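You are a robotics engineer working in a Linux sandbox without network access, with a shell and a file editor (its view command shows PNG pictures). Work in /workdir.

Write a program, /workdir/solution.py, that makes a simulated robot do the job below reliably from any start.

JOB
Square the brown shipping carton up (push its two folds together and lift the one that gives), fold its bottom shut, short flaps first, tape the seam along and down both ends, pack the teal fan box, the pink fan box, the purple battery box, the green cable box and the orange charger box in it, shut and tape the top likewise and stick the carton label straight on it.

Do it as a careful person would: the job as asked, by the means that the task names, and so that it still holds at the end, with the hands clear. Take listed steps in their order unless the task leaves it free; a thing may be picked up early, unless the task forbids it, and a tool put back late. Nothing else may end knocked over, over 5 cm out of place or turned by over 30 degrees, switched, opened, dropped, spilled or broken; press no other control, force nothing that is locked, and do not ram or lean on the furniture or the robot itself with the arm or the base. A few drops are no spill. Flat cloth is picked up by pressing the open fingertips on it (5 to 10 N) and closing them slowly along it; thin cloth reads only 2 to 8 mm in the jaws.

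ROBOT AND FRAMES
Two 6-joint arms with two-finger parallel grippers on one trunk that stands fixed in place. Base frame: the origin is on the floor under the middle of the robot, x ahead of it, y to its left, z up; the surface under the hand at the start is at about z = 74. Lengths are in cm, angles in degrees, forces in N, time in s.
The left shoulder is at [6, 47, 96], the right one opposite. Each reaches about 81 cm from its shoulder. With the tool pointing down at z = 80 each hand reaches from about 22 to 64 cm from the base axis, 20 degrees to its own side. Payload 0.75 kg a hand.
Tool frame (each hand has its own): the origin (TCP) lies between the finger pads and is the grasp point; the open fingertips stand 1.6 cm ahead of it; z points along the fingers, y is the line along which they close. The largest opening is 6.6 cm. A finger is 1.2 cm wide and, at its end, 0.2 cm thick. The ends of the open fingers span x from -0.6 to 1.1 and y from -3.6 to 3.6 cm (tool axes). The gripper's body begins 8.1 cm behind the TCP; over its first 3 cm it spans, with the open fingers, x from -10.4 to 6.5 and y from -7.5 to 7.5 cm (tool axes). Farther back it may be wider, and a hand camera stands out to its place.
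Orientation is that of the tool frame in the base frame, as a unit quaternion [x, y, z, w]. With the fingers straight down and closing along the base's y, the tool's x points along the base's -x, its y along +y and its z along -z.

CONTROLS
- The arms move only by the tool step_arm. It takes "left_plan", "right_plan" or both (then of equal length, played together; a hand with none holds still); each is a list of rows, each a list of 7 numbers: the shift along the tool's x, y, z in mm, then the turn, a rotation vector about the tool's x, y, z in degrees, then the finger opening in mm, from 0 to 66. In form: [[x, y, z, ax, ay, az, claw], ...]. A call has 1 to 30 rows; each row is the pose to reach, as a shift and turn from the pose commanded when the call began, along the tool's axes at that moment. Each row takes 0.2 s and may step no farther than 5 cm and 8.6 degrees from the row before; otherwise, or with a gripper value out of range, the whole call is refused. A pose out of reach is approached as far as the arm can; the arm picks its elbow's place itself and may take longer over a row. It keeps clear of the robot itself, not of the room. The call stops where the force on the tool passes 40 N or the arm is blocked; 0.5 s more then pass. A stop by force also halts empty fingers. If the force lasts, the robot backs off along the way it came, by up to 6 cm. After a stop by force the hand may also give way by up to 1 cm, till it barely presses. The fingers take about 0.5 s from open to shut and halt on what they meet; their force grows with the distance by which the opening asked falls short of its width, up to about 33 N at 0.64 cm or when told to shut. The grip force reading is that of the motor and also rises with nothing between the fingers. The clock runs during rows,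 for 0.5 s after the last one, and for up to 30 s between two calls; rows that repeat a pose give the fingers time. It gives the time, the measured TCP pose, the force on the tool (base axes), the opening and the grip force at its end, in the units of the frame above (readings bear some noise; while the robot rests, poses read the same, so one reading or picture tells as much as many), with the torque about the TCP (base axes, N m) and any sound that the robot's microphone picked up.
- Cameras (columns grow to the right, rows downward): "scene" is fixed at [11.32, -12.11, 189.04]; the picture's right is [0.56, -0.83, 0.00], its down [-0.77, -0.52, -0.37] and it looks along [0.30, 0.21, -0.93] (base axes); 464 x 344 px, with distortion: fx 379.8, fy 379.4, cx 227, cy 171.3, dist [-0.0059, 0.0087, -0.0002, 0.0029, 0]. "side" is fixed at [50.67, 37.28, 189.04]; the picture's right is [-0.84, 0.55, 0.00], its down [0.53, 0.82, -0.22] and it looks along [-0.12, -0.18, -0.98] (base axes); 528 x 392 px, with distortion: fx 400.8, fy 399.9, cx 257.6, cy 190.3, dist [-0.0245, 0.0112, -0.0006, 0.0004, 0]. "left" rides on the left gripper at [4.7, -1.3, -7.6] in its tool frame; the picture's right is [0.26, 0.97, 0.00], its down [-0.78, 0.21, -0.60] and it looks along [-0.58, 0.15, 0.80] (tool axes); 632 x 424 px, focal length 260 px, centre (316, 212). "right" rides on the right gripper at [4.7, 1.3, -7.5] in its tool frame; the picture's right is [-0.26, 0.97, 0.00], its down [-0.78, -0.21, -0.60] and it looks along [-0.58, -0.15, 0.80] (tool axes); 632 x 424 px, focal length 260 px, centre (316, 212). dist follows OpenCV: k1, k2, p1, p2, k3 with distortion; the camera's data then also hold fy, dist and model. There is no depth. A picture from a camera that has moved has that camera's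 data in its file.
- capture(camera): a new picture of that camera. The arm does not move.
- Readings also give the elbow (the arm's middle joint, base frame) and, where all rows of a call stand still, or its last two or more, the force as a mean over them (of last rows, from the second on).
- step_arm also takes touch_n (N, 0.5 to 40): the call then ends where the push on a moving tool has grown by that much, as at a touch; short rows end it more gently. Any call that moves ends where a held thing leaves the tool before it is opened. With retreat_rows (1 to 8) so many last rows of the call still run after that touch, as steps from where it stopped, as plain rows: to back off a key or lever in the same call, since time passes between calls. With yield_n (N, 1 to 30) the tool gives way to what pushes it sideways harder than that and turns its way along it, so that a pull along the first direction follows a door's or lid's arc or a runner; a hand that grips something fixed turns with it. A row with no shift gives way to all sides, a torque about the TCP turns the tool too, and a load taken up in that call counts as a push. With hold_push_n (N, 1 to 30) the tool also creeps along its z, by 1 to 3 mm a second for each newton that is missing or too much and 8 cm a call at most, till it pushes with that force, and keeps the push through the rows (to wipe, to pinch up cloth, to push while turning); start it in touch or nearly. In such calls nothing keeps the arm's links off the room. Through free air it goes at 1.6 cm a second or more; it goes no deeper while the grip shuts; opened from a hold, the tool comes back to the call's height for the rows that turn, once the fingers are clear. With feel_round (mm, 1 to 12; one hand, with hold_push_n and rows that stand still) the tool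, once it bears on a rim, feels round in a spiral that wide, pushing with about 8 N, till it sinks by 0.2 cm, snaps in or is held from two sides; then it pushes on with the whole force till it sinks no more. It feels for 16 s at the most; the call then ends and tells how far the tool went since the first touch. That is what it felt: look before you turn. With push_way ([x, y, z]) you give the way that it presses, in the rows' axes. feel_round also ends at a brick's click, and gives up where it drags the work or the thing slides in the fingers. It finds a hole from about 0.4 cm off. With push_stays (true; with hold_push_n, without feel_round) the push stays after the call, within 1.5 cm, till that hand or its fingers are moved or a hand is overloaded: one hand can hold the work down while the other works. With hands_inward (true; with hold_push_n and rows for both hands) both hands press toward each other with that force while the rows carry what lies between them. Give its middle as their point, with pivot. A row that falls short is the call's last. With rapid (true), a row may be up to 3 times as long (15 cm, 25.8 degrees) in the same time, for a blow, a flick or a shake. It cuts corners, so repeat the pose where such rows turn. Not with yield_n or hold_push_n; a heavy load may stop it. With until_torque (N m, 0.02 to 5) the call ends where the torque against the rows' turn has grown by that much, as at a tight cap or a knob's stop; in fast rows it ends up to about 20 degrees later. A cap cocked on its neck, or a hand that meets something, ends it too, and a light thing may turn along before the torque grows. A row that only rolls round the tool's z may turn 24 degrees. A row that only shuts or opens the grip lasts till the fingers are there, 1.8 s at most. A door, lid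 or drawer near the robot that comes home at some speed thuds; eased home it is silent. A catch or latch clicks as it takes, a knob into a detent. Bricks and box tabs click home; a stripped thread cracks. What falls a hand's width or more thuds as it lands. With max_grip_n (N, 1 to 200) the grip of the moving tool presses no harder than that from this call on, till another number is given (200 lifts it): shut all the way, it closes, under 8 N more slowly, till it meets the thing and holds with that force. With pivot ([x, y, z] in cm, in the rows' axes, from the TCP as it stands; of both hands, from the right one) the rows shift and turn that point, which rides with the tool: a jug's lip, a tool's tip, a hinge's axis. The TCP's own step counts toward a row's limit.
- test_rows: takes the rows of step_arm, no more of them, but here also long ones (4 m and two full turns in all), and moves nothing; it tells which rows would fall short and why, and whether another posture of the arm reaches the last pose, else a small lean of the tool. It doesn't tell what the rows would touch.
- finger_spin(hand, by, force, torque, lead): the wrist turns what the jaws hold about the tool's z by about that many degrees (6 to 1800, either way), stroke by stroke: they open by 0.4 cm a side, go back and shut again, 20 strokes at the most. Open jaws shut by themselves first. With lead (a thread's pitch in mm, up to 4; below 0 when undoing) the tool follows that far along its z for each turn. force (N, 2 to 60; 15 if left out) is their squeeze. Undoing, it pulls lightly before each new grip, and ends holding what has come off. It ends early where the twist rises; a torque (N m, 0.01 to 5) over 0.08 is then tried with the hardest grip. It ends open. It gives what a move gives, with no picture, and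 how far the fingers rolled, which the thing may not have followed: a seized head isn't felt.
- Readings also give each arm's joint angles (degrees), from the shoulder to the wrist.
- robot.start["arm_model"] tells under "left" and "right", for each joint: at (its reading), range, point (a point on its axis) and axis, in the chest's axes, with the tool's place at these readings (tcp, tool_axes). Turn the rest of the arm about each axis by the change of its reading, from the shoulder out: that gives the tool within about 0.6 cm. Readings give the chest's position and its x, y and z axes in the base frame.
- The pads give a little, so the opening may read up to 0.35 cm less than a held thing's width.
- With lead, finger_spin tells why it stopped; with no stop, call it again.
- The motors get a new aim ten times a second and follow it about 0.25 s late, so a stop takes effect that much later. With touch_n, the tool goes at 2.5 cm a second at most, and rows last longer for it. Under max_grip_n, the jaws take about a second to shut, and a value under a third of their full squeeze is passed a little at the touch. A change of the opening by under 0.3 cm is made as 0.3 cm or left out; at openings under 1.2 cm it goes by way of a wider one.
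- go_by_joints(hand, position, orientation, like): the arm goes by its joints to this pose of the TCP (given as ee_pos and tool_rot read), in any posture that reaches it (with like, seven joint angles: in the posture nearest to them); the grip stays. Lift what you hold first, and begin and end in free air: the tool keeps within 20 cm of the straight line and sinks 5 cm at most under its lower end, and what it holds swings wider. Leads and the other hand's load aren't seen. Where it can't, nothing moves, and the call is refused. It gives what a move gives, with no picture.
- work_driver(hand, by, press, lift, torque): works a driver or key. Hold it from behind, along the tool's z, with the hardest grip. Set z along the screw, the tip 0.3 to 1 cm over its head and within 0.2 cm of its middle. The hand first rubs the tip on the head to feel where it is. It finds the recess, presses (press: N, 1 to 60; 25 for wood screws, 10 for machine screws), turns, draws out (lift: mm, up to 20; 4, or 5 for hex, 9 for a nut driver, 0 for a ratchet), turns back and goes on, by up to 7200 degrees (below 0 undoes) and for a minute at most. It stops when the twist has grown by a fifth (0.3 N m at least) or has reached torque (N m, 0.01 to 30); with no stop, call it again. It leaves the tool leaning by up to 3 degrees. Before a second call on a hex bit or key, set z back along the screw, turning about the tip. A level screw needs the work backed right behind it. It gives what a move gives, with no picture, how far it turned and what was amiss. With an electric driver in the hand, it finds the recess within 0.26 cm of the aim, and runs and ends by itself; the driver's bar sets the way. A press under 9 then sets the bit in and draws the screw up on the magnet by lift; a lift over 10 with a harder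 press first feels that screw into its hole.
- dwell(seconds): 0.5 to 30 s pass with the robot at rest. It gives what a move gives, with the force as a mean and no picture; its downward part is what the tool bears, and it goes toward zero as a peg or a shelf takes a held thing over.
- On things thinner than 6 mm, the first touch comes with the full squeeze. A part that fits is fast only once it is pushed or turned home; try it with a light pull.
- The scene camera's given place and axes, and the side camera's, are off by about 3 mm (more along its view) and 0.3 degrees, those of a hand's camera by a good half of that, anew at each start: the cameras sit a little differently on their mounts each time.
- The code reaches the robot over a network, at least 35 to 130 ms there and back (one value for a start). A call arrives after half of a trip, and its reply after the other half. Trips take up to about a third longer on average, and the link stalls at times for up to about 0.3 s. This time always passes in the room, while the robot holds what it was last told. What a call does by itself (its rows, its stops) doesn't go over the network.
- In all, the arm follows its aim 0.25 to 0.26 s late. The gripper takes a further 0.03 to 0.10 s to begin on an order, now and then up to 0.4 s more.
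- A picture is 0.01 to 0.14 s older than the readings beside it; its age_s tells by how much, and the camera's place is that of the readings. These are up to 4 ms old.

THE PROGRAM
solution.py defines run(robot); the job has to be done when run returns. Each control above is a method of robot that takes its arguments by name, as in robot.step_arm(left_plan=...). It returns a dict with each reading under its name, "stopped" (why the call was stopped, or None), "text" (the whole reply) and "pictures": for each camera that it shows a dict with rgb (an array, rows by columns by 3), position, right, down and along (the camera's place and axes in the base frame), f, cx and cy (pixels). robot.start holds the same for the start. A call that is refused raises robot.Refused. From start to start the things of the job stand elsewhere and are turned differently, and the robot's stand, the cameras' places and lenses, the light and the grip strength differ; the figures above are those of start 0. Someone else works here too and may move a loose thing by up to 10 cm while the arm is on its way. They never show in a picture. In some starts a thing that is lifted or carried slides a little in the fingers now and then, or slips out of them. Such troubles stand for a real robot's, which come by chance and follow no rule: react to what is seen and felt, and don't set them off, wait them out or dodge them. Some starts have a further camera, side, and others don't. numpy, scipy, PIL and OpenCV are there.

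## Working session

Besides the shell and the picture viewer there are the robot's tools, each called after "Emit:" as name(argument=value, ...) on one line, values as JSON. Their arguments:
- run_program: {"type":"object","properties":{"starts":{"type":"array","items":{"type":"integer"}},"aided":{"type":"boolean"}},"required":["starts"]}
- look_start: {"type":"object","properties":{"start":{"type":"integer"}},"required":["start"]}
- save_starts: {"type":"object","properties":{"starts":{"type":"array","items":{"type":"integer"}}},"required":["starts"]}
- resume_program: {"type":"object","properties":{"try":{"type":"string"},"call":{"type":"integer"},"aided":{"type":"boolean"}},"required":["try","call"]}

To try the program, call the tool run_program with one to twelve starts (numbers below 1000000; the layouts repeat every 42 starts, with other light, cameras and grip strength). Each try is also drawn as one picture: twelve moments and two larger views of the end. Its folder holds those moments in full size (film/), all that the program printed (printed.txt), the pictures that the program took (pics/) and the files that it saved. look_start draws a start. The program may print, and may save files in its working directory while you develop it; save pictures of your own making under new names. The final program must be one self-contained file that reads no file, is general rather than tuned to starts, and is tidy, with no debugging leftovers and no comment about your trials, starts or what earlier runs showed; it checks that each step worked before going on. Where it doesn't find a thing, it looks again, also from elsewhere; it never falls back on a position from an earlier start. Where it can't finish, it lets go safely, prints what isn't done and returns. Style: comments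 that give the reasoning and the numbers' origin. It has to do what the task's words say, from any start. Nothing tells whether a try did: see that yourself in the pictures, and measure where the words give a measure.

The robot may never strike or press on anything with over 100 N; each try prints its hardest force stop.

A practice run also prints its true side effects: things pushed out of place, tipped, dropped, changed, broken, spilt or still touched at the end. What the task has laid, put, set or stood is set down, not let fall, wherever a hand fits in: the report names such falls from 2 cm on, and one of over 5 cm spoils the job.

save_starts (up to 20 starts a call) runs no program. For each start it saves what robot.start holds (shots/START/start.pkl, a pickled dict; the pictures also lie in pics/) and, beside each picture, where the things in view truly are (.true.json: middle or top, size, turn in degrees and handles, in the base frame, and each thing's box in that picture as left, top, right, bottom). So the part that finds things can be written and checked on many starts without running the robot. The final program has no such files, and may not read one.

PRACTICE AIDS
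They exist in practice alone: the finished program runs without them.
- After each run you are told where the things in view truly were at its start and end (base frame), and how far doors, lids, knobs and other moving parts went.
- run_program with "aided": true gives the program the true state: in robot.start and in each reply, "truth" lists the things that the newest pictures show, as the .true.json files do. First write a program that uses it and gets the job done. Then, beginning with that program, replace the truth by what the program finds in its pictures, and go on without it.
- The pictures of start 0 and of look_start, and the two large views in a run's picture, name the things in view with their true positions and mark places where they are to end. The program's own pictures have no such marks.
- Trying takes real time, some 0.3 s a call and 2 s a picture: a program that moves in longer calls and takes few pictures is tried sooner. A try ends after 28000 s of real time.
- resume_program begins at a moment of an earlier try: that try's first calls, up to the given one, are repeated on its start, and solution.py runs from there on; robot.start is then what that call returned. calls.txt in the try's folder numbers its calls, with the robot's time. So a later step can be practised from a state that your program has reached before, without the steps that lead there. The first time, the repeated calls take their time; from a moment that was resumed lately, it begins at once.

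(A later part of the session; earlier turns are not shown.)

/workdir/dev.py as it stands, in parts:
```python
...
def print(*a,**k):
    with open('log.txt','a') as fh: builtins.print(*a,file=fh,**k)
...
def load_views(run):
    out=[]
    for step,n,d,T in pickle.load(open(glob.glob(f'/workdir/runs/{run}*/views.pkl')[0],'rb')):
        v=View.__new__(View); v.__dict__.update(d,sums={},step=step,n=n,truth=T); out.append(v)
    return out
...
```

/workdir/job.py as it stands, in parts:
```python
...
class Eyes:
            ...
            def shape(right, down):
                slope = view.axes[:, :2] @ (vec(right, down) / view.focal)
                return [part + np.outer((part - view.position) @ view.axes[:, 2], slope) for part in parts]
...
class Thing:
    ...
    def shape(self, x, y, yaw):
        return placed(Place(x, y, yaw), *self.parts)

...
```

```bash
cd /workdir; cat src/2_eyes.py; cat src/3_things.py
```

```text
# ---------------------------------------------------------------------------------------------
# Seeing
# ---------------------------------------------------------------------------------------------

def block(size, centre=(0, 0, 0)):
    """Points along the edges of a box."""
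    grid = np.array(list(itertools.product((-1, -0.5, 0, 0.5, 1), repeat=3)))
    return grid[(np.abs(grid) == 1).sum(1) >= 2] * size / 2 + centre


def disc(radius, centre):
    return np.array([vec(cos(a), sin(a), 0) * radius + centre for a in range(0, 360, 20)])


def line(start, by):
    return np.linspace(start, start + by, 16)


def placed(place, *parts):
    return [place() + part @ place.axes.T for part in parts]


class View:
    """A picture with its camera's pose, and its pixels sorted by colour."""

    def __init__(self, picture, white):
        self.rgb = picture["rgb"]
        self.position = vec(*picture["position"])
        self.axes = np.column_stack([picture["right"], picture["down"], picture["along"]])
        self.focal = vec(picture["f"], picture.get("fy", picture["f"]))
        self.centre = vec(picture["cx"], picture["cy"])
        self.lens = picture.get("dist", np.zeros(5))
        self.white = white
        self.sums = {}

    def project(self, points):
        """Pixel coordinates (a pixel's middle is at .5) and depth."""
        local = (points - self.position) @ self.axes
        x, y = (local[:, :2] / np.maximum(local[:, 2:], 0.1)).T
        k1, k2, p1, p2, k3 = self.lens
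        r = np.minimum(x * x + y * y, 1.5)
        scale = 1 + r * (k1 + r * (k2 + r * k3))
        bent = np.column_stack([x * scale + 2 * p1 * x * y + p2 * (r + 2 * x * x),
                                y * scale + p1 * (r + 2 * y * y) + 2 * p2 * x * y])
        return bent * self.focal + self.centre, local[:, 2]

    def sample(self, image, points):
        """The image's values at these points (rows by columns by 3); 0 where they are out of view."""
        pixels, depth = self.project(points.reshape(-1, 3))
        pixels[depth < 2] = -10
        pixels = (np.clip(pixels, -10, 2000) - 0.5).astype(np.float32).reshape(*points.shape[:2], 2)
        return cv2.remap(image.astype(np.float32), pixels, None, cv2.INTER_LINEAR)

    @cached_property
    def hsv(self):
        return cv2.split(cv2.cvtColor(cv2.GaussianBlur((self.rgb / self.white).astype(np.float32), (0, 0), 0.6),
                                      cv2.COLOR_RGB2HSV))

    @cached_property
    def masks(self):
        """The hue bands lie midway between the things' own hues."""
        hue, saturation, value = self.hsv
        coloured = (saturation > 0.24) & (saturation * value > 0.06)
        # The teal box is only some 20 degrees off the table's hue, so that is taken from the picture.
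        teal = np.median(np.r_[hue[coloured & (hue > 140) & (hue < 175)], [163] * 500]) + 9
        bands = dict(red=(352, 373), brown=(13, 55), green=(65, 138), table=(138, teal), teal=(teal, 200),
                     purple=(245, 300), pink=(300, 352))
        masks = {name: coloured & ((hue - a) % 360 < b - a) for name, (a, b) in bands.items()}
        return dict(masks, orange=masks["brown"] & (hue < 29) & (saturation > 0.44), white=~coloured & (value > 0.62),
                    dark=~coloured & (value <= 0.62), none=np.zeros_like(coloured))

    def mask(self, *colours):
        return np.any([self.masks[colour] for colour in colours], axis=0)

    @property
    def tan(self):
        """How deep a brown each pixel is: about 0.4 on the card and 0.7 on the tape."""
        return self.hsv[1] * self.masks["brown"]

    @property
    def shade(self):
        return -np.log(self.hsv[2] + 0.02)

    def band(self, image, points, across, width):
        """How far `across` from these points a band of this width stands out in the image, and by how much."""
        offsets, count = np.arange(-160, 161) / 20, int(width * 20)
        profile = self.sample(image, points[:, None] + offsets[:, None] * across).mean(0)
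        inner, outer = (np.convolve(profile, np.ones(k), "same") for k in (count + 1, count + 17))
        contrast = (inner / (count + 1) - (outer - inner) / 16) * (np.abs(offsets) < 4)
        return offsets[contrast.argmax()], contrast.max()

    def votes(self, paint):
        """+1 on the thing's colours, -1 on those that it cannot have, 0 on what may hide it."""
        return self.mask(*paint[0]).astype(np.float32) - self.mask(*paint[1])

    def covered(self, paint, part):
        """The sum of the votes inside the outline of a convex part, to a fraction of a pixel."""
        if paint not in self.sums:
            self.sums[paint] = np.pad(np.cumsum(self.votes(paint), axis=1), ((0, 0), (1, 1)))
        sums = self.sums[paint]
        pixels, depth = self.project(part)
        if (depth > 2).sum() < 3:
            return 0.0
        a = cv2.convexHull(pixels[depth > 2].astype(np.float32))[:, 0].astype(float)
        b = np.roll(a, 1, axis=0)
        y = np.arange(max(0, np.ceil(a[:, 1].min() * 2 - 0.5)), min(len(sums) * 2, a[:, 1].max() * 2 - 0.5)) / 2 + 0.25
        share = (y[:, None] - a[:, 1]) / (b[:, 1] - a[:, 1] + 1e-9)
        x, crosses = a[:, 0] + share * (b[:, 0] - a[:, 0]), (share >= 0) & (share <= 1)
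        ends = np.clip([np.where(crosses, x, 1e4).min(1), np.where(crosses, x, -1e4).max(1)], 0, sums.shape[1] - 2)
        row, column = y.astype(int), ends.astype(int)
        at_ends = sums[row, column] + (ends - column) * (sums[row, column + 1] - sums[row, column])
        return float((at_ends[1] - at_ends[0]).sum() / 2)


def fit(views, paint, shape, guess, spread):
    """The numbers for which the outline of shape(*numbers) covers the thing's colours best.

    `spread` is how far each number may be from its guess: a coarse scan of that range keeps the
    simplex search that follows off a neighbour's edge.
    """
    guess, spread = vec(*guess), vec(*spread)

    def cost(scaled):
        parts = shape(*(guess + scaled * spread))
        return 1e-3 * scaled @ scaled - sum(view.covered(paint, part) for view in views for part in parts)

    best = np.zeros(len(guess))
    for width in (1.0, 0.4):
        for axis in np.eye(len(guess)):
            best = min((best + axis * k for k in np.linspace(-width, width, 9)), key=cost)
    for size in (0.2, 0.05):
        best = minimize(cost, best, method="Nelder-Mead", options=dict(
            initial_simplex=np.vstack([best, best + size * np.eye(len(guess))]), xatol=0.004, fatol=1e9)).x
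    return guess + best * spread


def evidence(views, paint, parts):
    """The share of the known pixels in the outline that are the thing's, and how many cm2 these are."""
    good = bad = area = 0.0
    for view in views:
        own = sum(view.covered((paint[0], ("none",)), part) for part in parts)
        good, bad = good + own, bad - sum(view.covered((("none",), paint[1]), part) for part in parts)
        area = max(area, own * (np.linalg.norm(parts[0].mean(0) - view.position) / view.focal[0]) ** 2)
    return good / max(good + bad, 1), area


class Eyes:
    """Takes pictures and puts their cameras where they truly are."""

    def __init__(self, robot, arms):
        self.robot, self.arms = robot, arms
        self.white = {name: self.white_of(picture["rgb"]) for name, picture in robot.start["pictures"].items()}
        self.fixed = [name for name in self.white if name not in ("left", "right")]
        self.shift = {name: np.zeros(2) for name in self.fixed}

    @staticmethod
    def white_of(rgb):
        """A camera's white: the brightest of the nearly grey pixels, which are paper or wall."""
        pixels = rgb.reshape(-1, 3).astype(float)
        grey = pixels[pixels.min(1) > 0.72 * pixels.max(1)]
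        low, high = np.percentile(grey.sum(1), [88, 98])
        return grey[(grey.sum(1) >= low) & (grey.sum(1) <= high)].mean(0)

    def picture(self, name):
        return self.robot.capture(camera=name)["pictures"][name]

    def room(self):
        """New views from the fixed cameras."""
        views = [View(self.picture(name), self.white[name]) for name in self.fixed]
        for name, view in zip(self.fixed, views):
            view.centre += self.shift[name]
        return views

    def line_up(self, views, paint, parts):
        """Shifts the fixed cameras' pictures so that they show these parts where the hands see them."""
        for name, view in zip(self.fixed, views):
            def shape(right, down):
                slope = view.axes[:, :2] @ (vec(right, down) / view.focal)
                return [part + np.outer((part - view.position) @ view.axes[:, 2], slope) for part in parts]
            self.shift[name] = np.clip(fit([view], paint, shape, (0, 0), (5, 5)), -8, 8)
            view.centre += self.shift[name]

    def hand(self, arm):
        view = View(self.picture(arm.name), self.white[arm.name])
        view.position, view.axes = self.true_camera(arm, arm.angles, view, arm.offset, arm.mount)
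        return view

    @staticmethod
    def true_camera(arm, angles, view, offset, mount):
        (read, read_axes), (true, true_axes) = arm.forward(angles), arm.forward(angles + offset)
        change = true_axes @ read_axes.T
        return true + change @ (view.position - read) + true_axes @ mount[:3], change @ view.axes @ turned(mount[3:])

    # Postures in which both hand cameras see the leaflet ahead, with the wrists bent so differently
    # that each joint's offset shows.
    CALIBRATION_POSTURES = np.array([[65, -25, 143, -76, 47, 91], [52, 8, 89, -29, 49, 18], [25, -2, 113, 56, 32, -74],
                                     [70, -29, 143, -90, 34, -83], [82, 1, 122, -72, 73, -43]], float)
    # Expected size of the six offsets and of the camera's shift and turn, from the robot's description.
    CALIBRATION_SPREAD = vec(1.5, 0.4, 0.4, 2.5, 2.5, 2.5, 0.17, 0.17, 0.17, 0.17, 0.17, 0.17)

    def calibrate(self):
        """Finds the joints' offsets as those with which the rays to the same specks meet."""
        shots = []
        for posture in self.CALIBRATION_POSTURES:
            self.arms.move({arm: Way(*arm.forward(posture), OPEN, at=TCP) for arm in self.arms.both},
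                           step=4, turn=8, swing=True, hold=1)
            for arm in self.arms.both:
                shots.append((arm, arm.angles, View(self.picture(arm.name), self.white[arm.name])))
        unknowns = self.adjust(shots, *self.match(shots))
        for arm, values in zip(self.arms.both, unknowns.reshape(2, 12)):
            arm.aim, arm.wanted = (q + values[:6] - arm.offset for q in (arm.aim, arm.wanted))
            arm.offset, arm.mount = values[:6], values[6:]
            arm.way = Way(*arm.forward(arm.aim), OPEN, at=TCP)
            self.white[arm.name] = np.median([self.white_of(v.rgb) for a, _, v in shots if a is arm], axis=0)

    @staticmethod
    def match(shots):
        """Specks seen in three or more shots: for each sighting its speck, its shot and its ray's slopes."""
        sift, matcher = cv2.SIFT_create(contrastThreshold=0.02, enable_precise_upscale=True), cv2.BFMatcher()
        slopes, looks = [], []
        for _, _, view in shots:
            points, look = sift.detectAndCompute(cv2.cvtColor(view.rgb, cv2.COLOR_RGB2GRAY), None)
            slopes.append((np.array([p.pt for p in points]) + 0.5 - view.centre) / view.focal)
            looks.append(np.sqrt(look / look.sum(1, keepdims=True)))
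        groups = {}
        for i, j in itertools.combinations(range(len(shots)), 2):
            pairs = np.array([(m.queryIdx, m.trainIdx) for m, second in matcher.knnMatch(looks[i], looks[j], k=2)
                              if m.distance < 0.75 * second.distance]).reshape(-1, 2).astype(int)
            # Specks on the fingers stay put in the picture and tell nothing.
            pairs = pairs[np.linalg.norm(slopes[i][pairs[:, 0]] - slopes[j][pairs[:, 1]], axis=1) > 0.01]
            if len(pairs) < 12:
                continue
            _, agree = cv2.findEssentialMat(slopes[i][pairs[:, 0]], slopes[j][pairs[:, 1]], np.eye(3),
                                            cv2.RANSAC, 0.999, 0.003)
            if agree is not None and agree.sum() >= 12:
                for a, b in pairs[agree.ravel() > 0]:
                    group = groups.get((i, a), frozenset({(i, a)})) | groups.get((j, b), frozenset({(j, b)}))
                    groups.update(dict.fromkeys(group, group))
        tracks = [g for g in set(groups.values()) if 3 <= len(g) == len({shot for shot, _ in g})]
        if len(tracks) < 30:
            raise Trouble("the hand cameras show too little to calibrate the arms by")
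        seen = np.array([(k, shot, *slopes[shot][point]) for k, track in enumerate(tracks) for shot, point in track])
        return seen[:, 0].astype(int), seen[:, 1].astype(int), seen[:, 2:]

    def adjust(self, shots, speck, shot, slopes):
        """Bundle adjustment by Gauss-Newton steps; `width` is the miss (a slope) beyond which a sighting fades."""
        spread = np.tile(self.CALIBRATION_SPREAD, 2)
        unknowns = np.zeros(24)

        def cameras(values):
            own = dict(zip(self.arms.both, values.reshape(2, 12)))
            poses = [self.true_camera(arm, angles, view, own[arm][:6], own[arm][6:]) for arm, angles, view in shots]
            return np.array([p for p, _ in poses])[shot], np.array([a for _, a in poses])[shot]

        def misses(origin, axes, points):
            local = np.einsum("nji,nj->ni", axes, points[speck] - origin)
            depth = np.maximum(local[:, 2:], 3)
            return local[:, :2] / depth - slopes, depth

        def per_speck(values):
            total = np.zeros((speck.max() + 1, *values.shape[1:]))
            np.add.at(total, speck, values)
            return total

        for width in vec(25, 15, 10, 6, 4, 3, 2, 2, 1.5, 1, 1, 1) / 260:
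            origin, axes = cameras(unknowns)
            rays = np.einsum("nij,nj->ni", axes, np.c_[slopes, np.ones(len(slopes))])
            across = np.eye(3) - rays[:, :, None] * rays[:, None, :] / (rays ** 2).sum(1)[:, None, None]
            trust = np.ones(len(rays))
            for _ in range(5):
                weighted = across * (trust + 1e-6)[:, None, None]
                points = np.linalg.solve(per_speck(weighted) + 1e-9 * np.eye(3), per_speck(weighted @ origin[..., None]))[..., 0]
                miss, depth = misses(origin, axes, points)
                trust = (depth[:, 0] > 12) / (1 + (miss ** 2).sum(1) / width ** 2) ** 2
            weight = (np.sqrt(trust * (per_speck(trust)[speck] > 1.5)) / (width / 2))[:, None, None]
            by_point = weight * np.stack([misses(origin, axes, points + 1e-3 * d)[0] - miss for d in np.eye(3)], 2) / 1e-3
            by_unknown = weight * np.stack([misses(*cameras(unknowns + 1e-3 * d), points)[0] - miss
                                            for d in np.eye(24)], 2) / 1e-3
            # The specks' own places are solved for and taken out (Schur complement).
            rest = np.concatenate([by_unknown, weight * miss[..., None]], axis=2)
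            transposed = by_point.transpose(0, 2, 1)
            follow = np.linalg.solve(per_speck(transposed @ by_point) + 1e-6 * np.eye(3), per_speck(transposed @ rest))
            rest = (rest - by_point @ follow[speck]).reshape(-1, 25)
            unknowns -= np.linalg.solve(rest[:, :24].T @ rest[:, :24] + np.diag(spread ** -2),
                                        rest[:, :24].T @ rest[:, 24] + unknowns / spread ** 2)
        if (trust > 0.25).mean() < 0.4:
            raise Trouble("the hand cameras' pictures do not agree with one another")
        return unknowns


# ---------------------------------------------------------------------------------------------
# The things. Sizes are measured on them; each has its own frame, with heights above the table.
# ---------------------------------------------------------------------------------------------

def table_grid(height):
    """Points a cm apart over the part of the table that the hands reach."""
    x, y = np.meshgrid(np.arange(14.0, 76), np.arange(-56.0, 70), indexing="ij")
    return np.dstack([x, y, np.full_like(x, TABLE + height)])


@dataclass(frozen=True)
class Thing:
    name: str
    paint: tuple        # its colours, and those that show where it is not
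    parts: tuple        # its coloured parts, each a convex cloud of points
    patch: float        # half the width of the first part, by which it is sought
    area: float         # cm2 of its colours that a clear view shows at least
    period: float = 180
    share: float = 0.75  # of the outline that has its colours at least

    def shape(self, x, y, yaw):
        return placed(Place(x, y, yaw), *self.parts)

    def refine(self, views, guess, spread=(2, 2, 8)):
        """Its place near the guess, or None if what is there does not look like it."""
        x, y, yaw = fit(views, self.paint, self.shape, (guess.x, guess.y, guess.yaw), spread)
        share, area = evidence(views, self.paint, self.shape(x, y, yaw))
        return Place(x, y, wrap(yaw, self.period)) if share > self.share and area > self.area else None

    def search(self, views, allowed=lambda points: True):
        """Its place anywhere on the table. Steep views count most, as low ones smear it along their line."""
        middle = self.parts[0].mean(0)
        grid = table_grid(middle[2])
        seen = sum(view.sample(view.mask(*self.paint[0]), grid) * view.axes[2, 2] ** 2 for view in views)
        spots = cv2.GaussianBlur(seen, (0, 0), self.patch) - cv2.GaussianBlur(seen, (0, 0), 2 * self.patch)
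        spots *= allowed(grid)
        for _ in range(3):
            spot = grid[np.unravel_index(spots.argmax(), spots.shape)]
            guesses = [Place(*spot[:2], yaw).moved(*-middle[:2]) for yaw in np.arange(0, self.period, 6)]
            guess = max(guesses, key=lambda g: sum(view.covered(self.paint, part) for view in views
                                                   for part in placed(g, *self.parts)))
            place = self.refine(views, guess, (1 + self.patch, 1 + self.patch, 15))
            if place:
                return place
            spots[np.linalg.norm(grid - spot, axis=2) < 2 * self.patch] = 0
        return None


def standing(size):
    return block(vec(*size), (0, 0, size[2] / 2))


FAN, SMALL, CHARGER = (18.4, 5.9, 6.6), (7.2, 4.0, 2.4), (7.0, 4.2, 3.4)
SIZES = dict(teal=FAN, pink=FAN, purple=SMALL, green=SMALL, orange=CHARGER)
BOXES = {colour: Thing(colour + " box", ((colour,), ("table",)), (standing(size),), size[1] / 2,
                       0.25 * size[0] * size[1]) for colour, size in SIZES.items()}

# From near by, over the dark table, a hand camera overexposes them, the orange one to a pale brown.
PALE_BOXES = {colour: replace(box, paint=(("brown" if colour == "orange" else colour, "white"), ("table",)))
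              for colour, box in BOXES.items()}

CARD = ("brown",), ("table", "white")
FLAT_CARTON = Thing("flat carton", CARD, (standing((28.4, 42.7, 1.1)),), 10, 400)

# The tape gun lies on its side, x from the handle to the nose; its roll's hub and its handle are red.
GUN = Thing("tape gun", (("red",), ("table", "brown", "white")),
            (disc(3.7, (3.63, 0.85, 5.3)), block(vec(13.0, 2.15, 2.85), (-8.85, -1.8, 2.85))), 3, 35, 360)

LABEL_SIZE, LABEL_HEIGHT = vec(11.4, 7.6, 0), 7.5
LABEL = Thing("label", (("white",), ("table", "dark")), (block(LABEL_SIZE, (0, 0, LABEL_HEIGHT)),), 3, 40)

# The squared carton, x across it and y along its seams: half its outer size, and its panels.
WIDE, LONG, WALL, FLAP = 9.35, 12.9, 10.1, 9.15
BOARD = 0.35  # the card's thickness; the folds lie in its inner face
BOTTOM, TOP = 19.4, 10.4  # height of the shut bottom while it stands on its top flaps, and of the shut top


def upper_edge(side, angle):
    """Of the carton lying open toward the robot, its end walls at `angle` to the table (90 is square)."""
    across = 2 * (WIDE - BOARD)
    return vec(0, side * (LONG - BOARD + BOARD * sin(angle)) - across * cos(angle), 2 * BOARD + across * sin(angle))


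def tube(x, y, yaw, angle):
    section = [vec(0, LONG, 0), vec(0, -LONG, 0), upper_edge(1, angle), upper_edge(-1, angle)]
    return placed(Place(x, y, yaw), np.array([p + X * k * (WALL / 2 + FLAP) for p in section for k in (-1, 0, 1)]))


def carton(height, share=0.75):
    """The square carton with an outline this high, as its flaps stand."""
    return Thing("carton", CARD, (standing((2 * WIDE, 2 * LONG, height)),), 8, 200, share=share)


OPEN_CARTON = carton(BOARD + WALL + FLAP, 0.5)
# Lying open toward the robot, with its frame under the middle of its walls.
LYING_CARTON = Thing("carton", CARD, (standing((BOARD + WALL + FLAP, 2 * LONG, 2 * WIDE)) - X * (FLAP - BOARD) / 2,),
                     8, 200, 360)


@dataclass(frozen=True)
class Block:
    """Something to keep clear of."""
    place: Place
    size: tuple

    def gap(self, points):
        beyond = np.abs(self.place.local(points)) - vec(*self.size) * (0.5, 0.5, 1)
        return np.linalg.norm(np.maximum(beyond, 0), axis=-1) + np.minimum(beyond.max(-1), 0)


def gun_blocks(gun):
    """Handle, roll (as an eight-pointed star within its circle's reach) and nose."""
    return [Block(gun.moved(-8.0, -1.2), (14.8, 3.4, 4.3)), Block(gun.moved(12.5, -3.6), (5.7, 5.2, 5.6)),
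            *(Block(gun.moved(3.63, 0.85, a), (10.9, 4.5, 5.8)) for a in (0, 45, 90, 135))]


def feeder_block(label):
    return Block(label.moved(2.6), (11.8, 12.0, LABEL_HEIGHT))


# The robot's own base plate and the arms' pedestals on it, with the margin that the robot keeps from them.
BASE = [Block(Place(0, 0), (35, 160, 9.7)), *(Block(Place(0, y), (35, 28, 14)) for y in (-47, 47))]
# The hand behind its fingers, in the tool's axes: their rail, the camera, the bracket opposite it, the wrist.
HAND_BODY = np.r_[block(vec(3.6, 15, 2.5), (0, 0, -9.35)), block(vec(2.3, 5, 2.2), (5.35, 0, -8.5)),
                  block(vec(4.9, 5.2, 4), (-7.95, 0, -11.5)), block(vec(6, 7, 6), (0, 0, -HAND))]


def clearance(tcp, axes, blocks):
    return min(b.gap(tcp + HAND_BODY @ axes.T).min() for b in blocks)
```

```bash
cd /workdir; cat dev.py | head -190; cat go.sh lg.sh lg2.sh al.sh; ls runs | tail -20
```

```text
"""development harness: logging, checkpoints, peeks"""
import sys,pickle,glob,os,time,traceback,inspect
sys.path.insert(0,'/workdir')
import job
from job import *
from PIL import Image,ImageDraw
np.set_printoptions(precision=1,suppress=True,linewidth=200)
import builtins
def print(*a,**k):
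    with open('log.txt','a') as fh: builtins.print(*a,file=fh,**k)
job.print=print
class Proxy:
    def __init__(s,robot,n=0): s._r=robot; s.n=n; s.start=robot.start; s.last=robot.start; s.truth=robot.start.get('truth',[]); s.Refused=robot.Refused; s.clock=0; s.pics=[]
    def __getattr__(s,k):
        if k.startswith('_'): raise AttributeError(k)
        fn=getattr(s._r,k)
        def call(**kw):
            r=fn(**kw); s.n+=1; s.kw=kw; s.truth=r.get('truth',s.truth); s.clock=r.get('clock',s.clock)
            if k!='capture':
                s.last=r
                odd={a[:40]:str(b)[:60] for a,b in r.items() if any(w in a for w in('reach','stopped in','heard','left the','slid'))}
                if odd: print('   !',s.n,odd,*([[(f(r[h+'_ee_pos']),f(r[h+'_ft_force'],0)) for h in ('left','right')]] if set(odd)!={'heard'} else []))
            return r
        return call
    def __getstate__(s): return {'n':s.n}
def f(v,n=1): return ' '.join(f'{x:.{n}f}' for x in v)
def state(truth,names=()):
    out=[]
    for t in truth:
        n=t['name'].replace('brown shipping carton','').strip()
        if 'now' in t:
            if abs(t['now'])>0.5 and not ('wall' in n and abs(t['now']-90)<3) and not ('bottom' in n and abs(t['now']-90)<1): out.append(''.join(w[0] for w in n.split())+f"{t['now']:.0f}")
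        elif n=='': out.append(f"C[{f(t['centre'])}]{t['yaw']:.0f}/{t['tilt']}")
        elif 'gun' in n and 'gun' in names and 'handles' in t:
            c=np.array(t['centre']); d=c-np.array(t['handles'][0]); h=rot(Z,t['yaw'])@X
            phi=-np.degrees(np.arctan2(d[2],d@h))+10.95; cs,sn=cos(phi),sin(phi)
            out.append(f"gun[{f(c)}]{t['yaw']:.0f}/{t.get('tilt')} roller[{f(c+14.1*(h*cs-Z*sn)-5*(h*sn+Z*cs))}]{phi:.0f}")
        elif any(w in n for w in names): out.append(f"{n.split()[0]}[{f(t.get('centre',t.get('top')))}]{t['yaw']:.0f}/{t.get('tilt')}")
    return ' '.join(sorted(out))
def harness(first=0,last=99,ckpt=None,peek=(),log=(),cams=None,names=(),custom=None,pre=None,size=30,every=lambda w:True,follow=False,skip=(),retry=True):
    def run(robot):
        P=Proxy(robot)
        if ckpt:
            J=pickle.load(open(glob.glob(f'/workdir/runs/{ckpt}*/ck{first}.pkl')[0],'rb')); P.n=J.arms.robot.n
            J.arms.robot=J.eyes.robot=P
            off=max(np.linalg.norm(a.reading[0]-robot.start[a.name+'_ee_pos']) for a in J.both)
            print('resumed, hands off by',round(off,2),state(P.truth))
            for a in J.both: a.way=Way(**vars(a.way))
            J.arms.take(robot.start); J.wall=getattr(J,'wall',65)
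            if off>0.4 and not any(a.way.push.any() for a in J.both): J.arms.zero(*J.both)
        else: J=Job(P)
        cur=[first]; shots=[]; move=Arms.move; grip=Arms.grip
        def note(arms,where):
            with open('all.txt','a') as fh: builtins.print(f'#{P.n} {where}',*[f"{a.name[0].upper()} p[{f(a.here(a.way.at).point)}] e[{f(a.here(a.way.at).point-a.way.point)}] P[{f(a.way.push,0)}] F[{f(a.force,0)}] o{a.opening:.2f} s[{f(a.sag)}]" for a in arms],file=fh)
            if cur[0] not in log and cur[0] not in peek or not every(where): return
            if cur[0] in peek:
                for c in cams or J.eyes.fixed:
                    v=View(P.capture(camera=c)['pictures'][c],1)
                    if c in J.eyes.fixed and J.carton:
                        px,d=v.project((list(arms)[-1].here().point if follow else J.carton(0,0,12))[None]); r=size*v.focal[0]/d[0]; u,w=px[0]
                        im=Image.fromarray(v.rgb).crop((u-r,w-r*.8,u+r,w+r*.8)).resize((300,240),Image.BICUBIC)
                    else: im=Image.fromarray(v.rgb).resize((300,240))
                    ImageDraw.Draw(im).text((2,2),f'{P.n} {where}',fill=(255,255,0)); shots.append(im)
            print(f'#{P.n} {where}',*[f"{a.name[0].upper()} {'p['+f(a.here(a.way.at).point)+'] ' if a.load else ''}e[{f(a.here(a.way.at).point-a.way.point)}] F[{f(a.force,0)}] o{a.opening:.1f}" for a in arms],'|',state(P.truth,names))
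        def caller():
            fr=inspect.stack()[2]; return f'{fr.function}:{fr.lineno}'
        def moved(self,paths,*a,**k):
            w=caller()
            try: move(self,paths,*a,**k)
            finally:
                if not w.startswith(('withdraw','settle')): note(list(paths),w)
        def gripped(self,claw,*arms,**k): w=caller(); grip(self,claw,*arms,**k); note(arms,w)
        Arms.move=moved; Arms.grip=gripped; J.move=J.arms.move
        hand,room=Eyes.hand,Eyes.room; views=[]
        def keep(v): views.append((cur[0],P.n,{k:x for k,x in vars(v).items() if k not in('masks','sums','hsv')},P.truth))
        def hand2(self,arm): v=hand(self,arm); keep(v); return v
        def room2(self): V=room(self); [keep(v) for v in V]; return V
        Eyes.hand,Eyes.room=hand2,room2
        def failed(e):
            W=Image.new('RGB',(1264,848))
            for j,c in enumerate(robot.start['pictures']): W.paste(Image.fromarray(P.capture(camera=c)['pictures'][c]['rgb']).resize((632,424)),(j%2*632,j//2*424))
            W.save(f'fail{P.n}.png')
            print('FAILED in',cur[0],'call',P.n,repr(e)[:90],state(P.truth,names),[f'{t.name}:{t.lineno}' for t in traceback.extract_tb(e.__traceback__)[1:] if t.name not in('moved','gripped')])
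        try:
            if pre: pre(J)
            if custom: custom(J,P)
            for i,(name,step) in enumerate(J.steps()):
                if i<first or i>last or custom or i in skip: continue
                cur[0]=i; t=time.process_time()
                def watched():
                    try: step()
                    except (Trouble,robot.Refused) as e: failed(e); raise
                if not (J.attempt(name,watched) if retry else watched() or 1): print('GAVE UP'); break
                c=J.carton; print(f'== {i} {name}: call {P.n} t={P.clock:.0f} cpu={time.process_time()-t:.0f} carton {c.x:.1f} {c.y:.1f} {c.yaw:.0f} |',state(P.truth,names))
                mv=J.move; J.move=None; pickle.dump(J,open(f'ck{i+1}.pkl','wb')); J.move=mv
        except Exception as e:
            failed(e)
        finally:
            Arms.move,Arms.grip,Eyes.hand,Eyes.room=move,grip,hand,room
            pickle.dump(views,open('views.pkl','wb'))
            for k in range(0,len(shots),24):
                S=shots[k:k+24]; W=Image.new('RGB',(300*min(6,len(S)),240*-(-len(S)//6)))
                for j,im in enumerate(S): W.paste(im,(j%6*300,j//6*240))
                W.save(f'peek{k//24}.png')
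    return run
def load_views(run):
    out=[]
    for step,n,d,T in pickle.load(open(glob.glob(f'/workdir/runs/{run}*/views.pkl')[0],'rb')):
        v=View.__new__(View); v.__dict__.update(d,sums={},step=step,n=n,truth=T); out.append(v)
    return out
def quick_top(J):
    J.find_carton(OPEN_CARTON,*J.both); J.dip=3; J.choose_spot(38.5,5.4); J.stand_up(5.4,90); J.find_carton(OPEN_CARTON,*J.both)
    J.shut(10.4); J.first_strip(10.4)
#!/bin/bash
# go.sh "harness args"
cd /workdir; ./build.sh && printf "import sys\nsys.path.insert(0,'/workdir')\nfrom dev import *\nrun=harness($1)\n" > solution.py
#!/bin/bash
# lg.sh RUN [regex to drop]
for d in /workdir/runs/$1*; do echo "--- $d"; grep -v "'heard': '[rips, na]*'}\|as much as was asked\|^While [^l]\|${2:-^zzz}" $d/log.txt | sed 's/np.float64//g' | sed -E 's/([0-9]\.[0-9][0-9])[0-9]+/\1/g; s/ label\[[^ ]* [^ ]* [^ ]*//; s/ carton\[[^ ]* [^ ]* 81.5[^ ]*//; s/ cpu=[0-9]*//; s/^(== [0-9]+) [^:]*: call/\1/; s/ [blfr][bt]f-?[12]\b//g; s/the force on the tool passed its limit at/F/g; s/\(the readings are from[^)]*\)?//' | cut -c1-${W:-220}; done
cat /workdir/runs/$1*/log.txt | cut -c1-200
#!/bin/bash
# al.sh RUN from to : moves between these calls, without the sag
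awk -v a=$2 -v b=$3 '{n=substr($1,2)+0} n>=a&&n<=b' /workdir/runs/$1*/all.txt | sed -E 's/ s\[[^]]*\]//g; s/ P\[-?0 -?0 -?0\]//g; s/-0\.0/0/g; s/\b0\.0\b/0/g' | cut -c1-${W:-200}
120_start17
120_start28
120_start4
121_start17
121_start2
121_start28
121_start3
122_start3
123_start3
124_start3
125_start3
126_start3
127_start3
128_start3
129_start4
129_start5
129_start6
129_start7
129_start8
129_start9
```

```bash
cd /workdir; for s in 4 5 6 7 8 9; do echo "--- $s"; grep -h "^aim\|^strip\|^== [46]\|^== 1[57]\|FAILED" runs/129_start$s/log.txt | sed 's/np.float64//g' | cut -c1-210 | head -24; done
```

```text
--- 4
aim [0.3 0.5 0.6 0.6]
strip ['rip, rip', 'rip, rip, rip'] ['rip', '', 'snap']
FAILED in 4 call 120 Trouble('the arm was stopped: stopped in row 6 (right hand): the force on the tool passed  C[25.9 6.0 88.1]-85/90 carton[44.5 -39.0 81.5]-90/0 ftf4 label[47.1 -39.0 77.7]-90/0 ['<lambda>:17
FAILED in 4 call 150 Trouble('the tape gun is nowhere to be seen') C[25.4 6.5 88.1]-86/90 carton[44.5 -39.0 81.5]-90/0 ['<lambda>:1782', 'first_strip:1482', 'tape_right_end:1466', 'take_gun:1366', 'approach:933
FAILED in 4 call 181 Trouble('the tape gun is nowhere to be seen') C[25.4 6.5 88.1]-86/90 carton[44.5 -39.0 81.5]-90/0 ['<lambda>:1782', 'first_strip:1482', 'tape_right_end:1466', 'take_gun:1366', 'approach:933
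--- 5
aim [-0.1  0.6  1.1  0.6]
aim [1.1 0.6 1.2 0.6]
strip ['rip', 'rip, rip, rip'] ['rip', '', 'ripsnap']
== 4 taping the bottom to one end: call 128 t=221 cpu=1 carton 35.7 7.1 8 | C[27.4 5.5 88.1]-81/90 carton[49.5 -39.0 81.5]-90/0
aim [ 0.1  0.5 -0.2  0.1]
strip ['rip', 'rip, rip, rip'] ['rip', '', 'snap']
== 6 taping the bottom to the other end: call 192 t=318 cpu=1 carton 32.2 7.3 -0 | C[42.0 7.4 88.1]90/90 carton[49.5 -39.0 81.5]-90/0
FAILED in 14 call 329 Trouble('the arm was stopped: stopped in row 15 (left hand): the arm was blocked (hand on  C[30.1 3.5 79.2]91/90 btf4 carton[49.5 -39.0 81.5]-90/0 ltf2 rtf2 ['shut_top:1748', 'shut:1741', 
FAILED in 14 call 347 Trouble('the arm was stopped: stopped in row 15 (left hand): the arm was blocked (hand on  C[30.2 3.3 79.2]92/90 btf4 carton[49.5 -39.0 81.5]-90/0 ltf2 rtf2 ['shut_top:1748', 'shut:1741', 
FAILED in 14 call 365 Trouble('the arm was stopped: stopped in row 14 (left hand): the arm was blocked (hand on  C[30.1 3.1 79.2]92/90 btf4 carton[49.5 -39.0 81.5]-90/0 ltf2 rtf2 ['shut_top:1748', 'shut:1741', 
--- 6
aim [-1.9  0.5  0.7  0.5]
aim [-0.3  0.5  0.6  0.7]
aim [0.5 0.5 0.6 0.7]
strip ['rip, rip', 'rip, rip'] ['rip', 'rip', 'snap']
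== 4 taping the bottom to one end: call 161 t=280 cpu=1 carton 38.0 6.1 3 | C[28.8 5.2 88.1]-88/90 carton[40.7 -39.2 81.5]-80/0
aim [-2.8  0.5  0.3  0.3]
aim [0.1 0.5 0.3 0.3]
strip ['rip, rip', 'rip, rip, rip'] ['rip', '', 'snap']
== 6 taping the bottom to the other end: call 230 t=380 cpu=1 carton 34.6 4.3 -2 | C[44.1 3.9 88.1]88/90 carton[40.7 -39.2 81.5]-80/0
FAILED in 14 call 374 Trouble('the arm was stopped: stopped in row 5 (right hand): the force on the tool passed  C[29.4 -1.5 79.2]90/90 btf-1 carton[40.7 -39.2 81.5]-80/0 ftf7 ltf62 rtf1 ['shut_top:1748', 'shut
aim [-2.2  0.5 -0.1  0.7]
aim [ 0.1  0.5 -0.1  0.7]
strip ['rip, rip', 'rip, rip'] ['', '', 'snap, ripsnap']
aim [-2.4  0.5  0.   0.7]
aim [0.1 0.5 0.  0.6]
strip ['rip, rip', 'rip, rip'] ['rip', 'snap, rip', 'snap']
== 15 taping the top to one end: call 475 t=757 cpu=1 carton 38.5 -3.5 1 | C[29.4 -3.5 79.2]91/90 btf90 carton[40.7 -39.2 81.5]-80/0 ftf90 label[43.3 -38.7 77.7]-80/0 ltf90 rtf90
FAILED in 16 call 482 Trouble('the arm was stopped: stopped in row 21 (right hand): the arm was blocked (hand on C[34.6 -1.2 79.2]126/90 btf90 carton[40.7 -39.2 81.5]-80/0 ftf90 label[43.3 -38.7 77.7]-80/0 ltf9
FAILED in 16 call 496 Trouble('the arm was stopped: stopped in row 2 (left hand): the force on the tool passed i C[35.3 -2.3 79.2]126/90 btf90 carton[40.7 -39.2 81.5]-80/0 ftf90 label[43.3 -38.7 77.7]-80/0 ltf9
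FAILED in 16 call 510 Trouble('the arm was stopped: stopped in row 2 (left hand): the force on the tool passed i C[36.1 -3.6 79.2]127/90 btf90 carton[40.7 -39.2 81.5]-80/0 ftf90 label[43.3 -38.7 77.7]-80/0 ltf9
--- 7
aim [-3.7  0.1  0.1  0.3]
FAILED in 4 call 121 Trouble('the tape gun sits askew in the hand') C[23.9 3.6 88.2]-87/90 carton[51.1 -40.2 81.5]-101/0 ftf8 ['<lambda>:1782', 'first_strip:1482', 'tape_right_end:1467', 'aim_gun:1432']
aim [-4.   0.3  1.2  0.1]
aim [-1.   0.4  2.   0.1]
aim [-0.1  0.4  2.5  0.1]
aim [-4.   0.5  2.5  0.1]
aim [-0.4  0.5  0.5  0.1]
aim [0.4 0.5 0.7 0.1]
aim [-3.7  0.6  3.   0.1]
aim [-0.6  0.5  2.9  0.1]
aim [-4.   0.6  2.8  0.1]
aim [-0.6  0.5  2.8  0.1]
FAILED in 4 call 256 Trouble('the tape does not take') C[24.4 23.2 88.1]-91/90 bbf47 carton[51.1 -40.2 81.5]-101/0 fbf47 label[53.6 -40.7 77.7]-101/0 lbf87 rbf87 ['<lambda>:1782', 'first_strip:1482', 'tape_righ
FAILED in 4 call 280 Trouble('the right hand does not reach [33. 27. 98.]') C[24.4 23.2 88.1]-91/90 bbf47 carton[51.1 -40.2 81.5]-101/0 fbf47 lbf87 rbf87 ['<lambda>:1782', 'first_strip:1482', 'tape_right_end:14
--- 8
aim [-1.6  0.6  1.3  0.4]
aim [0.5 0.6 1.4 0.3]
aim [0.6 0.6 1.4 0.3]
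aim [0.9 0.6 1.4 0.3]
strip ['rip', 'rip, rip'] ['rip', 'rip', 'snap']
== 4 taping the bottom to one end: call 158 t=263 cpu=1 carton 36.3 6.7 6 | C[27.5 5.4 88.1]-84/90 carton[49.5 -39.0 81.5]-90/0
aim [-1.   0.5  0.3  0.2]
aim [0.3 0.5 0.3 0.2]
strip ['rip, rip', 'rip, rip, rip'] ['rip', '', 'snap']
== 6 taping the bottom to the other end: call 225 t=364 cpu=1 carton 34.2 4.3 -2 | C[43.6 4.1 88.1]88/90 carton[49.5 -39.0 81.5]-90/0
aim [0.8 0.6 0.  0.5]
aim [0.8 0.6 0.  0.5]
aim [0.8 0.6 0.  0.5]
aim [0.8 0.6 0.  0.5]
FAILED in 15 call 402 Trouble('the tape gun sits askew in the hand') C[29.6 5.0 79.2]92/90 btf90 carton[49.5 -39.0 81.5]-90/0 ftf90 ltf90 rtf90 ['<lambda>:1789', 'first_strip:1482', 'tape_right_end:1467', 'aim_
aim [-1.9  0.6  2.9  0.1]
aim [-0.4  0.6  3.2  0.1]
aim [0.1 0.6 3.1 0.1]
aim [0.  0.5 3.4 0.1]
aim [-1.8  0.6  3.2  0.1]
aim [-0.1  0.5  3.2  0.1]
FAILED in 15 call 523 Trouble('the tape does not take') C[31.5 24.5 79.2]84/90 btf47 carton[49.5 -39.0 81.5]-90/0 ftf51 label[52.1 -39.0 77.7]-90/0 ltf89 rtf89 ['<lambda>:1789', 'first_strip:1482', 'tape_right_
FAILED in 15 call 546 Trouble('the right hand does not reach [41. 26. 88.]') C[31.5 24.5 79.2]84/90 btf47 carton[49.5 -39.0 81.5]-90/0 ftf51 ltf89 rtf89 ['<lambda>:1789', 'first_strip:1482', 'tape_right_end:146
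--- 9
aim [-0.7  0.4  0.5  0.6]
aim [-0.1  0.4  0.6  0.6]
strip ['rip, rip', 'rip, rip'] ['rip', '', 'snap']
== 4 taping the bottom to one end: call 175 t=304 cpu=1 carton 34.8 6.8 3 | C[25.9 6.2 88.1]-88/90 carton[50.3 -41.0 81.5]-77/0
aim [-3.1  0.5  0.   0.1]
aim [-0.1  0.5  0.   0.1]
strip ['rip', 'rip, rip, rip'] ['rip', '', 'snap']
== 6 taping the bottom to the other end: call 245 t=403 cpu=1 carton 40.2 4.3 -2 | C[49.5 3.9 88.1]88/90 carton[50.3 -41.0 81.5]-77/0
FAILED in 8 call 268 Trouble('the arm was stopped: stopped in row 3 (left hand): the force on the tool passed i C[32.0 3.6 85.3]91/111 btf1 carton[50.3 -41.0 81.5]-77/0 ftf-1 ['stand_upright:1204', 'stand_up:11
FAILED in 8 call 283 Trouble("the fingers missed the carton's flaps") C[28.3 3.3 79.2]94/90 carton[50.3 -41.0 81.5]-77/0 ftf-1 ltf-1 rtf1 ['stand_upright:1204', 'stand_up:1155']
FAILED in 8 call 298 Trouble("the fingers missed the carton's flaps") C[28.3 3.3 79.2]94/90 carton[50.3 -41.0 81.5]-77/0 ftf-1 ltf-1 rtf1 ['stand_upright:1204', 'stand_up:1155']
```

```bash
cd /workdir; ./al.sh 129_start4 86 122; echo; ./al.sh 129_start6 128 160
```

```text
#86 fold_far_flap:1318 L p[45.9 4.5 99.9] e[-0.3 0.1 -0.3] F[-5 4 -1] o6.59
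#87 fold_far_flap:1323 L p[36.3 9.8 93.9] e[-1.0 -1.5 0.5] P[-0 -0 -12] F[3 -12 17] o6.59 R p[30.0 1.6 93.8] e[-0.2 0.3 0.3] P[0 0 -12] F[-1 1 16] o6.59
#88 fold_far_flap:1326 R p[29.7 -4.8 102.2] e[0 0.3 -0.1] F[3 4 -1] o6.59
#93 approach:924 R p[27.4 -29.4 87.9] e[-0.1 -0.2 0] F[0 -0 2] o5.59
#95 take_gun:1367 R p[27.5 -29.0 77.1] e[-0.2 0.2 0.2] F[0 1 2] o5.59
#96 take_gun:1368 R p[27.5 -29.0 77.0] e[-0.2 0.2 0.1] F[-1 0 5] o2.16
#97 take_gun:1370 R p[36.3 -27.7 94.5] e[-0.3 -0.1 -0.9] F[-2 -3 -3] o2.19
#98 take_gun:1372 R p[25.9 -29.8 104.7] e[0.2 -0.2 0.3] F[-2 -2 -6] o2.16
#99 aim_gun:1415 R p[36.0 -14.3 98.4] e[0.2 -0.3 0] F[-4 0 -7] o2.16
#100 aim_gun:1417 R p[34.4 8.2 97.7] e[0.7 -0.7 0.2] F[-5 -10 -7] o2.16
#105 roll:1444 R p[33.8 8.9 96.4] e[0.1 0 -0.1] F[8 -4 0] o2.16
#106 roll:1444 R p[31.2 6.3 93.8] e[-2.1 1.4 0.1] P[0 -2 -8] F[2 4 7] o2.27
#107 roll:1444 R p[32.9 -7.3 93.5] e[-1.6 1.3 -0.2] P[0 -1 -8] F[4 3 4] o2.27
#108 roll:1444 R p[34.3 -8.9 94.6] e[-1.0 1.1 -0.3] P[0 -2 -1] F[-0 0 -2] o2.16
#109 roll:1444 R p[37.1 -7.4 94.5] e[2.2 0.2 2.4] P[-1 6 -3] F[3 -26 18] o2.21
#110 roll:1444 R p[37.3 -7.3 90.6] e[2.4 0.3 2.7] P[-1 6 -3] F[1 -28 18] o2.27
#111 roll:1444 R p[37.0 -7.9 91.8] e[1.8 2.3 4.4] P[-0 3 -2] F[-0 -16 21] o2.24
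#112 roll:1444 R p[34.4 -15.2 87.3] e[-1.6 1.7 -0.1] F[5 3 -3] o2.19
#113 return_gun:1395 R p[34.9 -15.8 87.6] e[-1.0 1.1 0.2] F[-4 -3 -7] o2.19
#114 put_gun:1381 R p[25.9 -29.6 105.8] e[0.2 0 0.4] F[4 3 -3] o2.19
#115 put_gun:1382 R p[35.6 -27.4 97.0] e[-0.4 0.4 0.1] F[-0 1 -1] o2.16
#116 put_gun:1384 R p[34.3 -27.9 91.4] e[0 0 0] F[-1 0 1] o2.16
#121 back_off:1754 L p[38.0 11.9 94.1] e[0.7 0.6 0.6] P[-0 -0 -12] F[0 0 2] o6.59
#122 back_off:1756 L p[34.6 17.0 101.1] e[0 0 0.4] F[1 0 -3] o6.59

#131 aim_gun:1417 R p[36.5 8.5 97.3] e[-0.9 0.3 -0.2] F[5 -1 0] o2.21
#136 aim_gun:1417 R p[37.2 8.5 97.9] e[-0.2 0.2 0.4] F[7 5 -1] o2.21
#139 roll:1444 R p[37.7 8.1 96.6] e[0.2 -0.1 0.1] F[6 6 -1] o2.21
#140 roll:1444 R p[36.8 3.7 93.9] e[0.1 -0.5 0.2] P[0 -2 -8] F[2 4 5] o2.27
#141 roll:1444 R p[36.9 -10.7 92.7] e[-0.2 -1.4 -1.0] P[0 -1 -8] F[2 -1 -6] o2.21
#142 roll:1444 R p[37.8 -11.4 94.7] e[0 -0.6 -0.2] P[0 -2 -1] F[0 0 -1] o2.21
#143 roll:1444 R p[36.9 -8.1 92.5] e[-0.6 0.3 0.4] P[-0 6 -3] F[0 -7 -0] o2.29
#144 roll:1444 R p[36.9 -8.1 88.3] e[-0.6 0.3 0.4] P[-0 6 -3] F[-0 -7 1] o2.29
#145 roll:1444 R p[37.2 -10.0 88.1] e[-0.5 0.9 0.7] P[-0 3 -2] F[-4 -4 -4] o2.29
#146 roll:1444 R p[38.2 -17.9 87.4] e[0.1 -0.2 0] F[5 3 -3] o2.27
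#147 return_gun:1395 R p[37.7 -17.5 87.6] e[-0.4 0.3 0.2] F[-4 -2 -7] o2.27
#148 put_gun:1381 R p[30.2 -23.3 105.5] e[0.4 0 0.1] F[3 4 -3] o2.23
#149 put_gun:1382 R p[40.3 -22.5 97.2] e[0.1 0.4 0.3] F[-1 -1 -1] o2.16
#150 put_gun:1384 R p[32.1 -22.7 79.2] e[0.1 0.6 -0.2] F[-1 -1 2] o2.16
#151 touch:326 R p[31.8 -22.6 75.3] e[0 0 0] F[1 0 5] o2.16
#152 touch:326 R p[31.7 -22.7 75.2] e[0 0 0] F[0 1 4] o2.16
#153 touch:332 L p[41.3 10.8 93.8] e[0.2 -0.1 0.3] P[-0 0 -12] F[-1 -2 13] o6.59
#154 put_gun:1386 R p[31.8 -22.6 75.2] e[0 0 0] F[1 0 -1] o5.56
#155 put_gun:1387 R p[31.8 -22.8 89.0] e[-0.1 0.4 0.1] F[1 1 -3] o5.56
#156 tape_right_end:1475 L p[41.4 15.0 101.2] e[0.3 0 0.3] F[-1 -0 -3] o6.59
```

```bash
cd /workdir; cat > /tmp/v.py <<'E'
import sys; sys.path.insert(0,'/workdir')
from dev import *
W=Image.new('RGB',(1264,848))
k=0
for run,lo,hi in (('129_start8',385,402),('129_start7',110,121)):
    V=[v for v in load_views(run) if lo<=v.n<=hi and v.rgb.shape[1]==632]
    builtins.print([(v.n) for v in V])
    for v in (V[-4],V[-1]) if run[-1]=='8' else V[-2:]:
        W.paste(Image.fromarray(v.rgb),(k%2*632,k//2*424)); k+=1
W.save('/tmp/a.png')
E
python3 /tmp/v.py
```

```text
[389, 394, 396, 398]
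[117]
```

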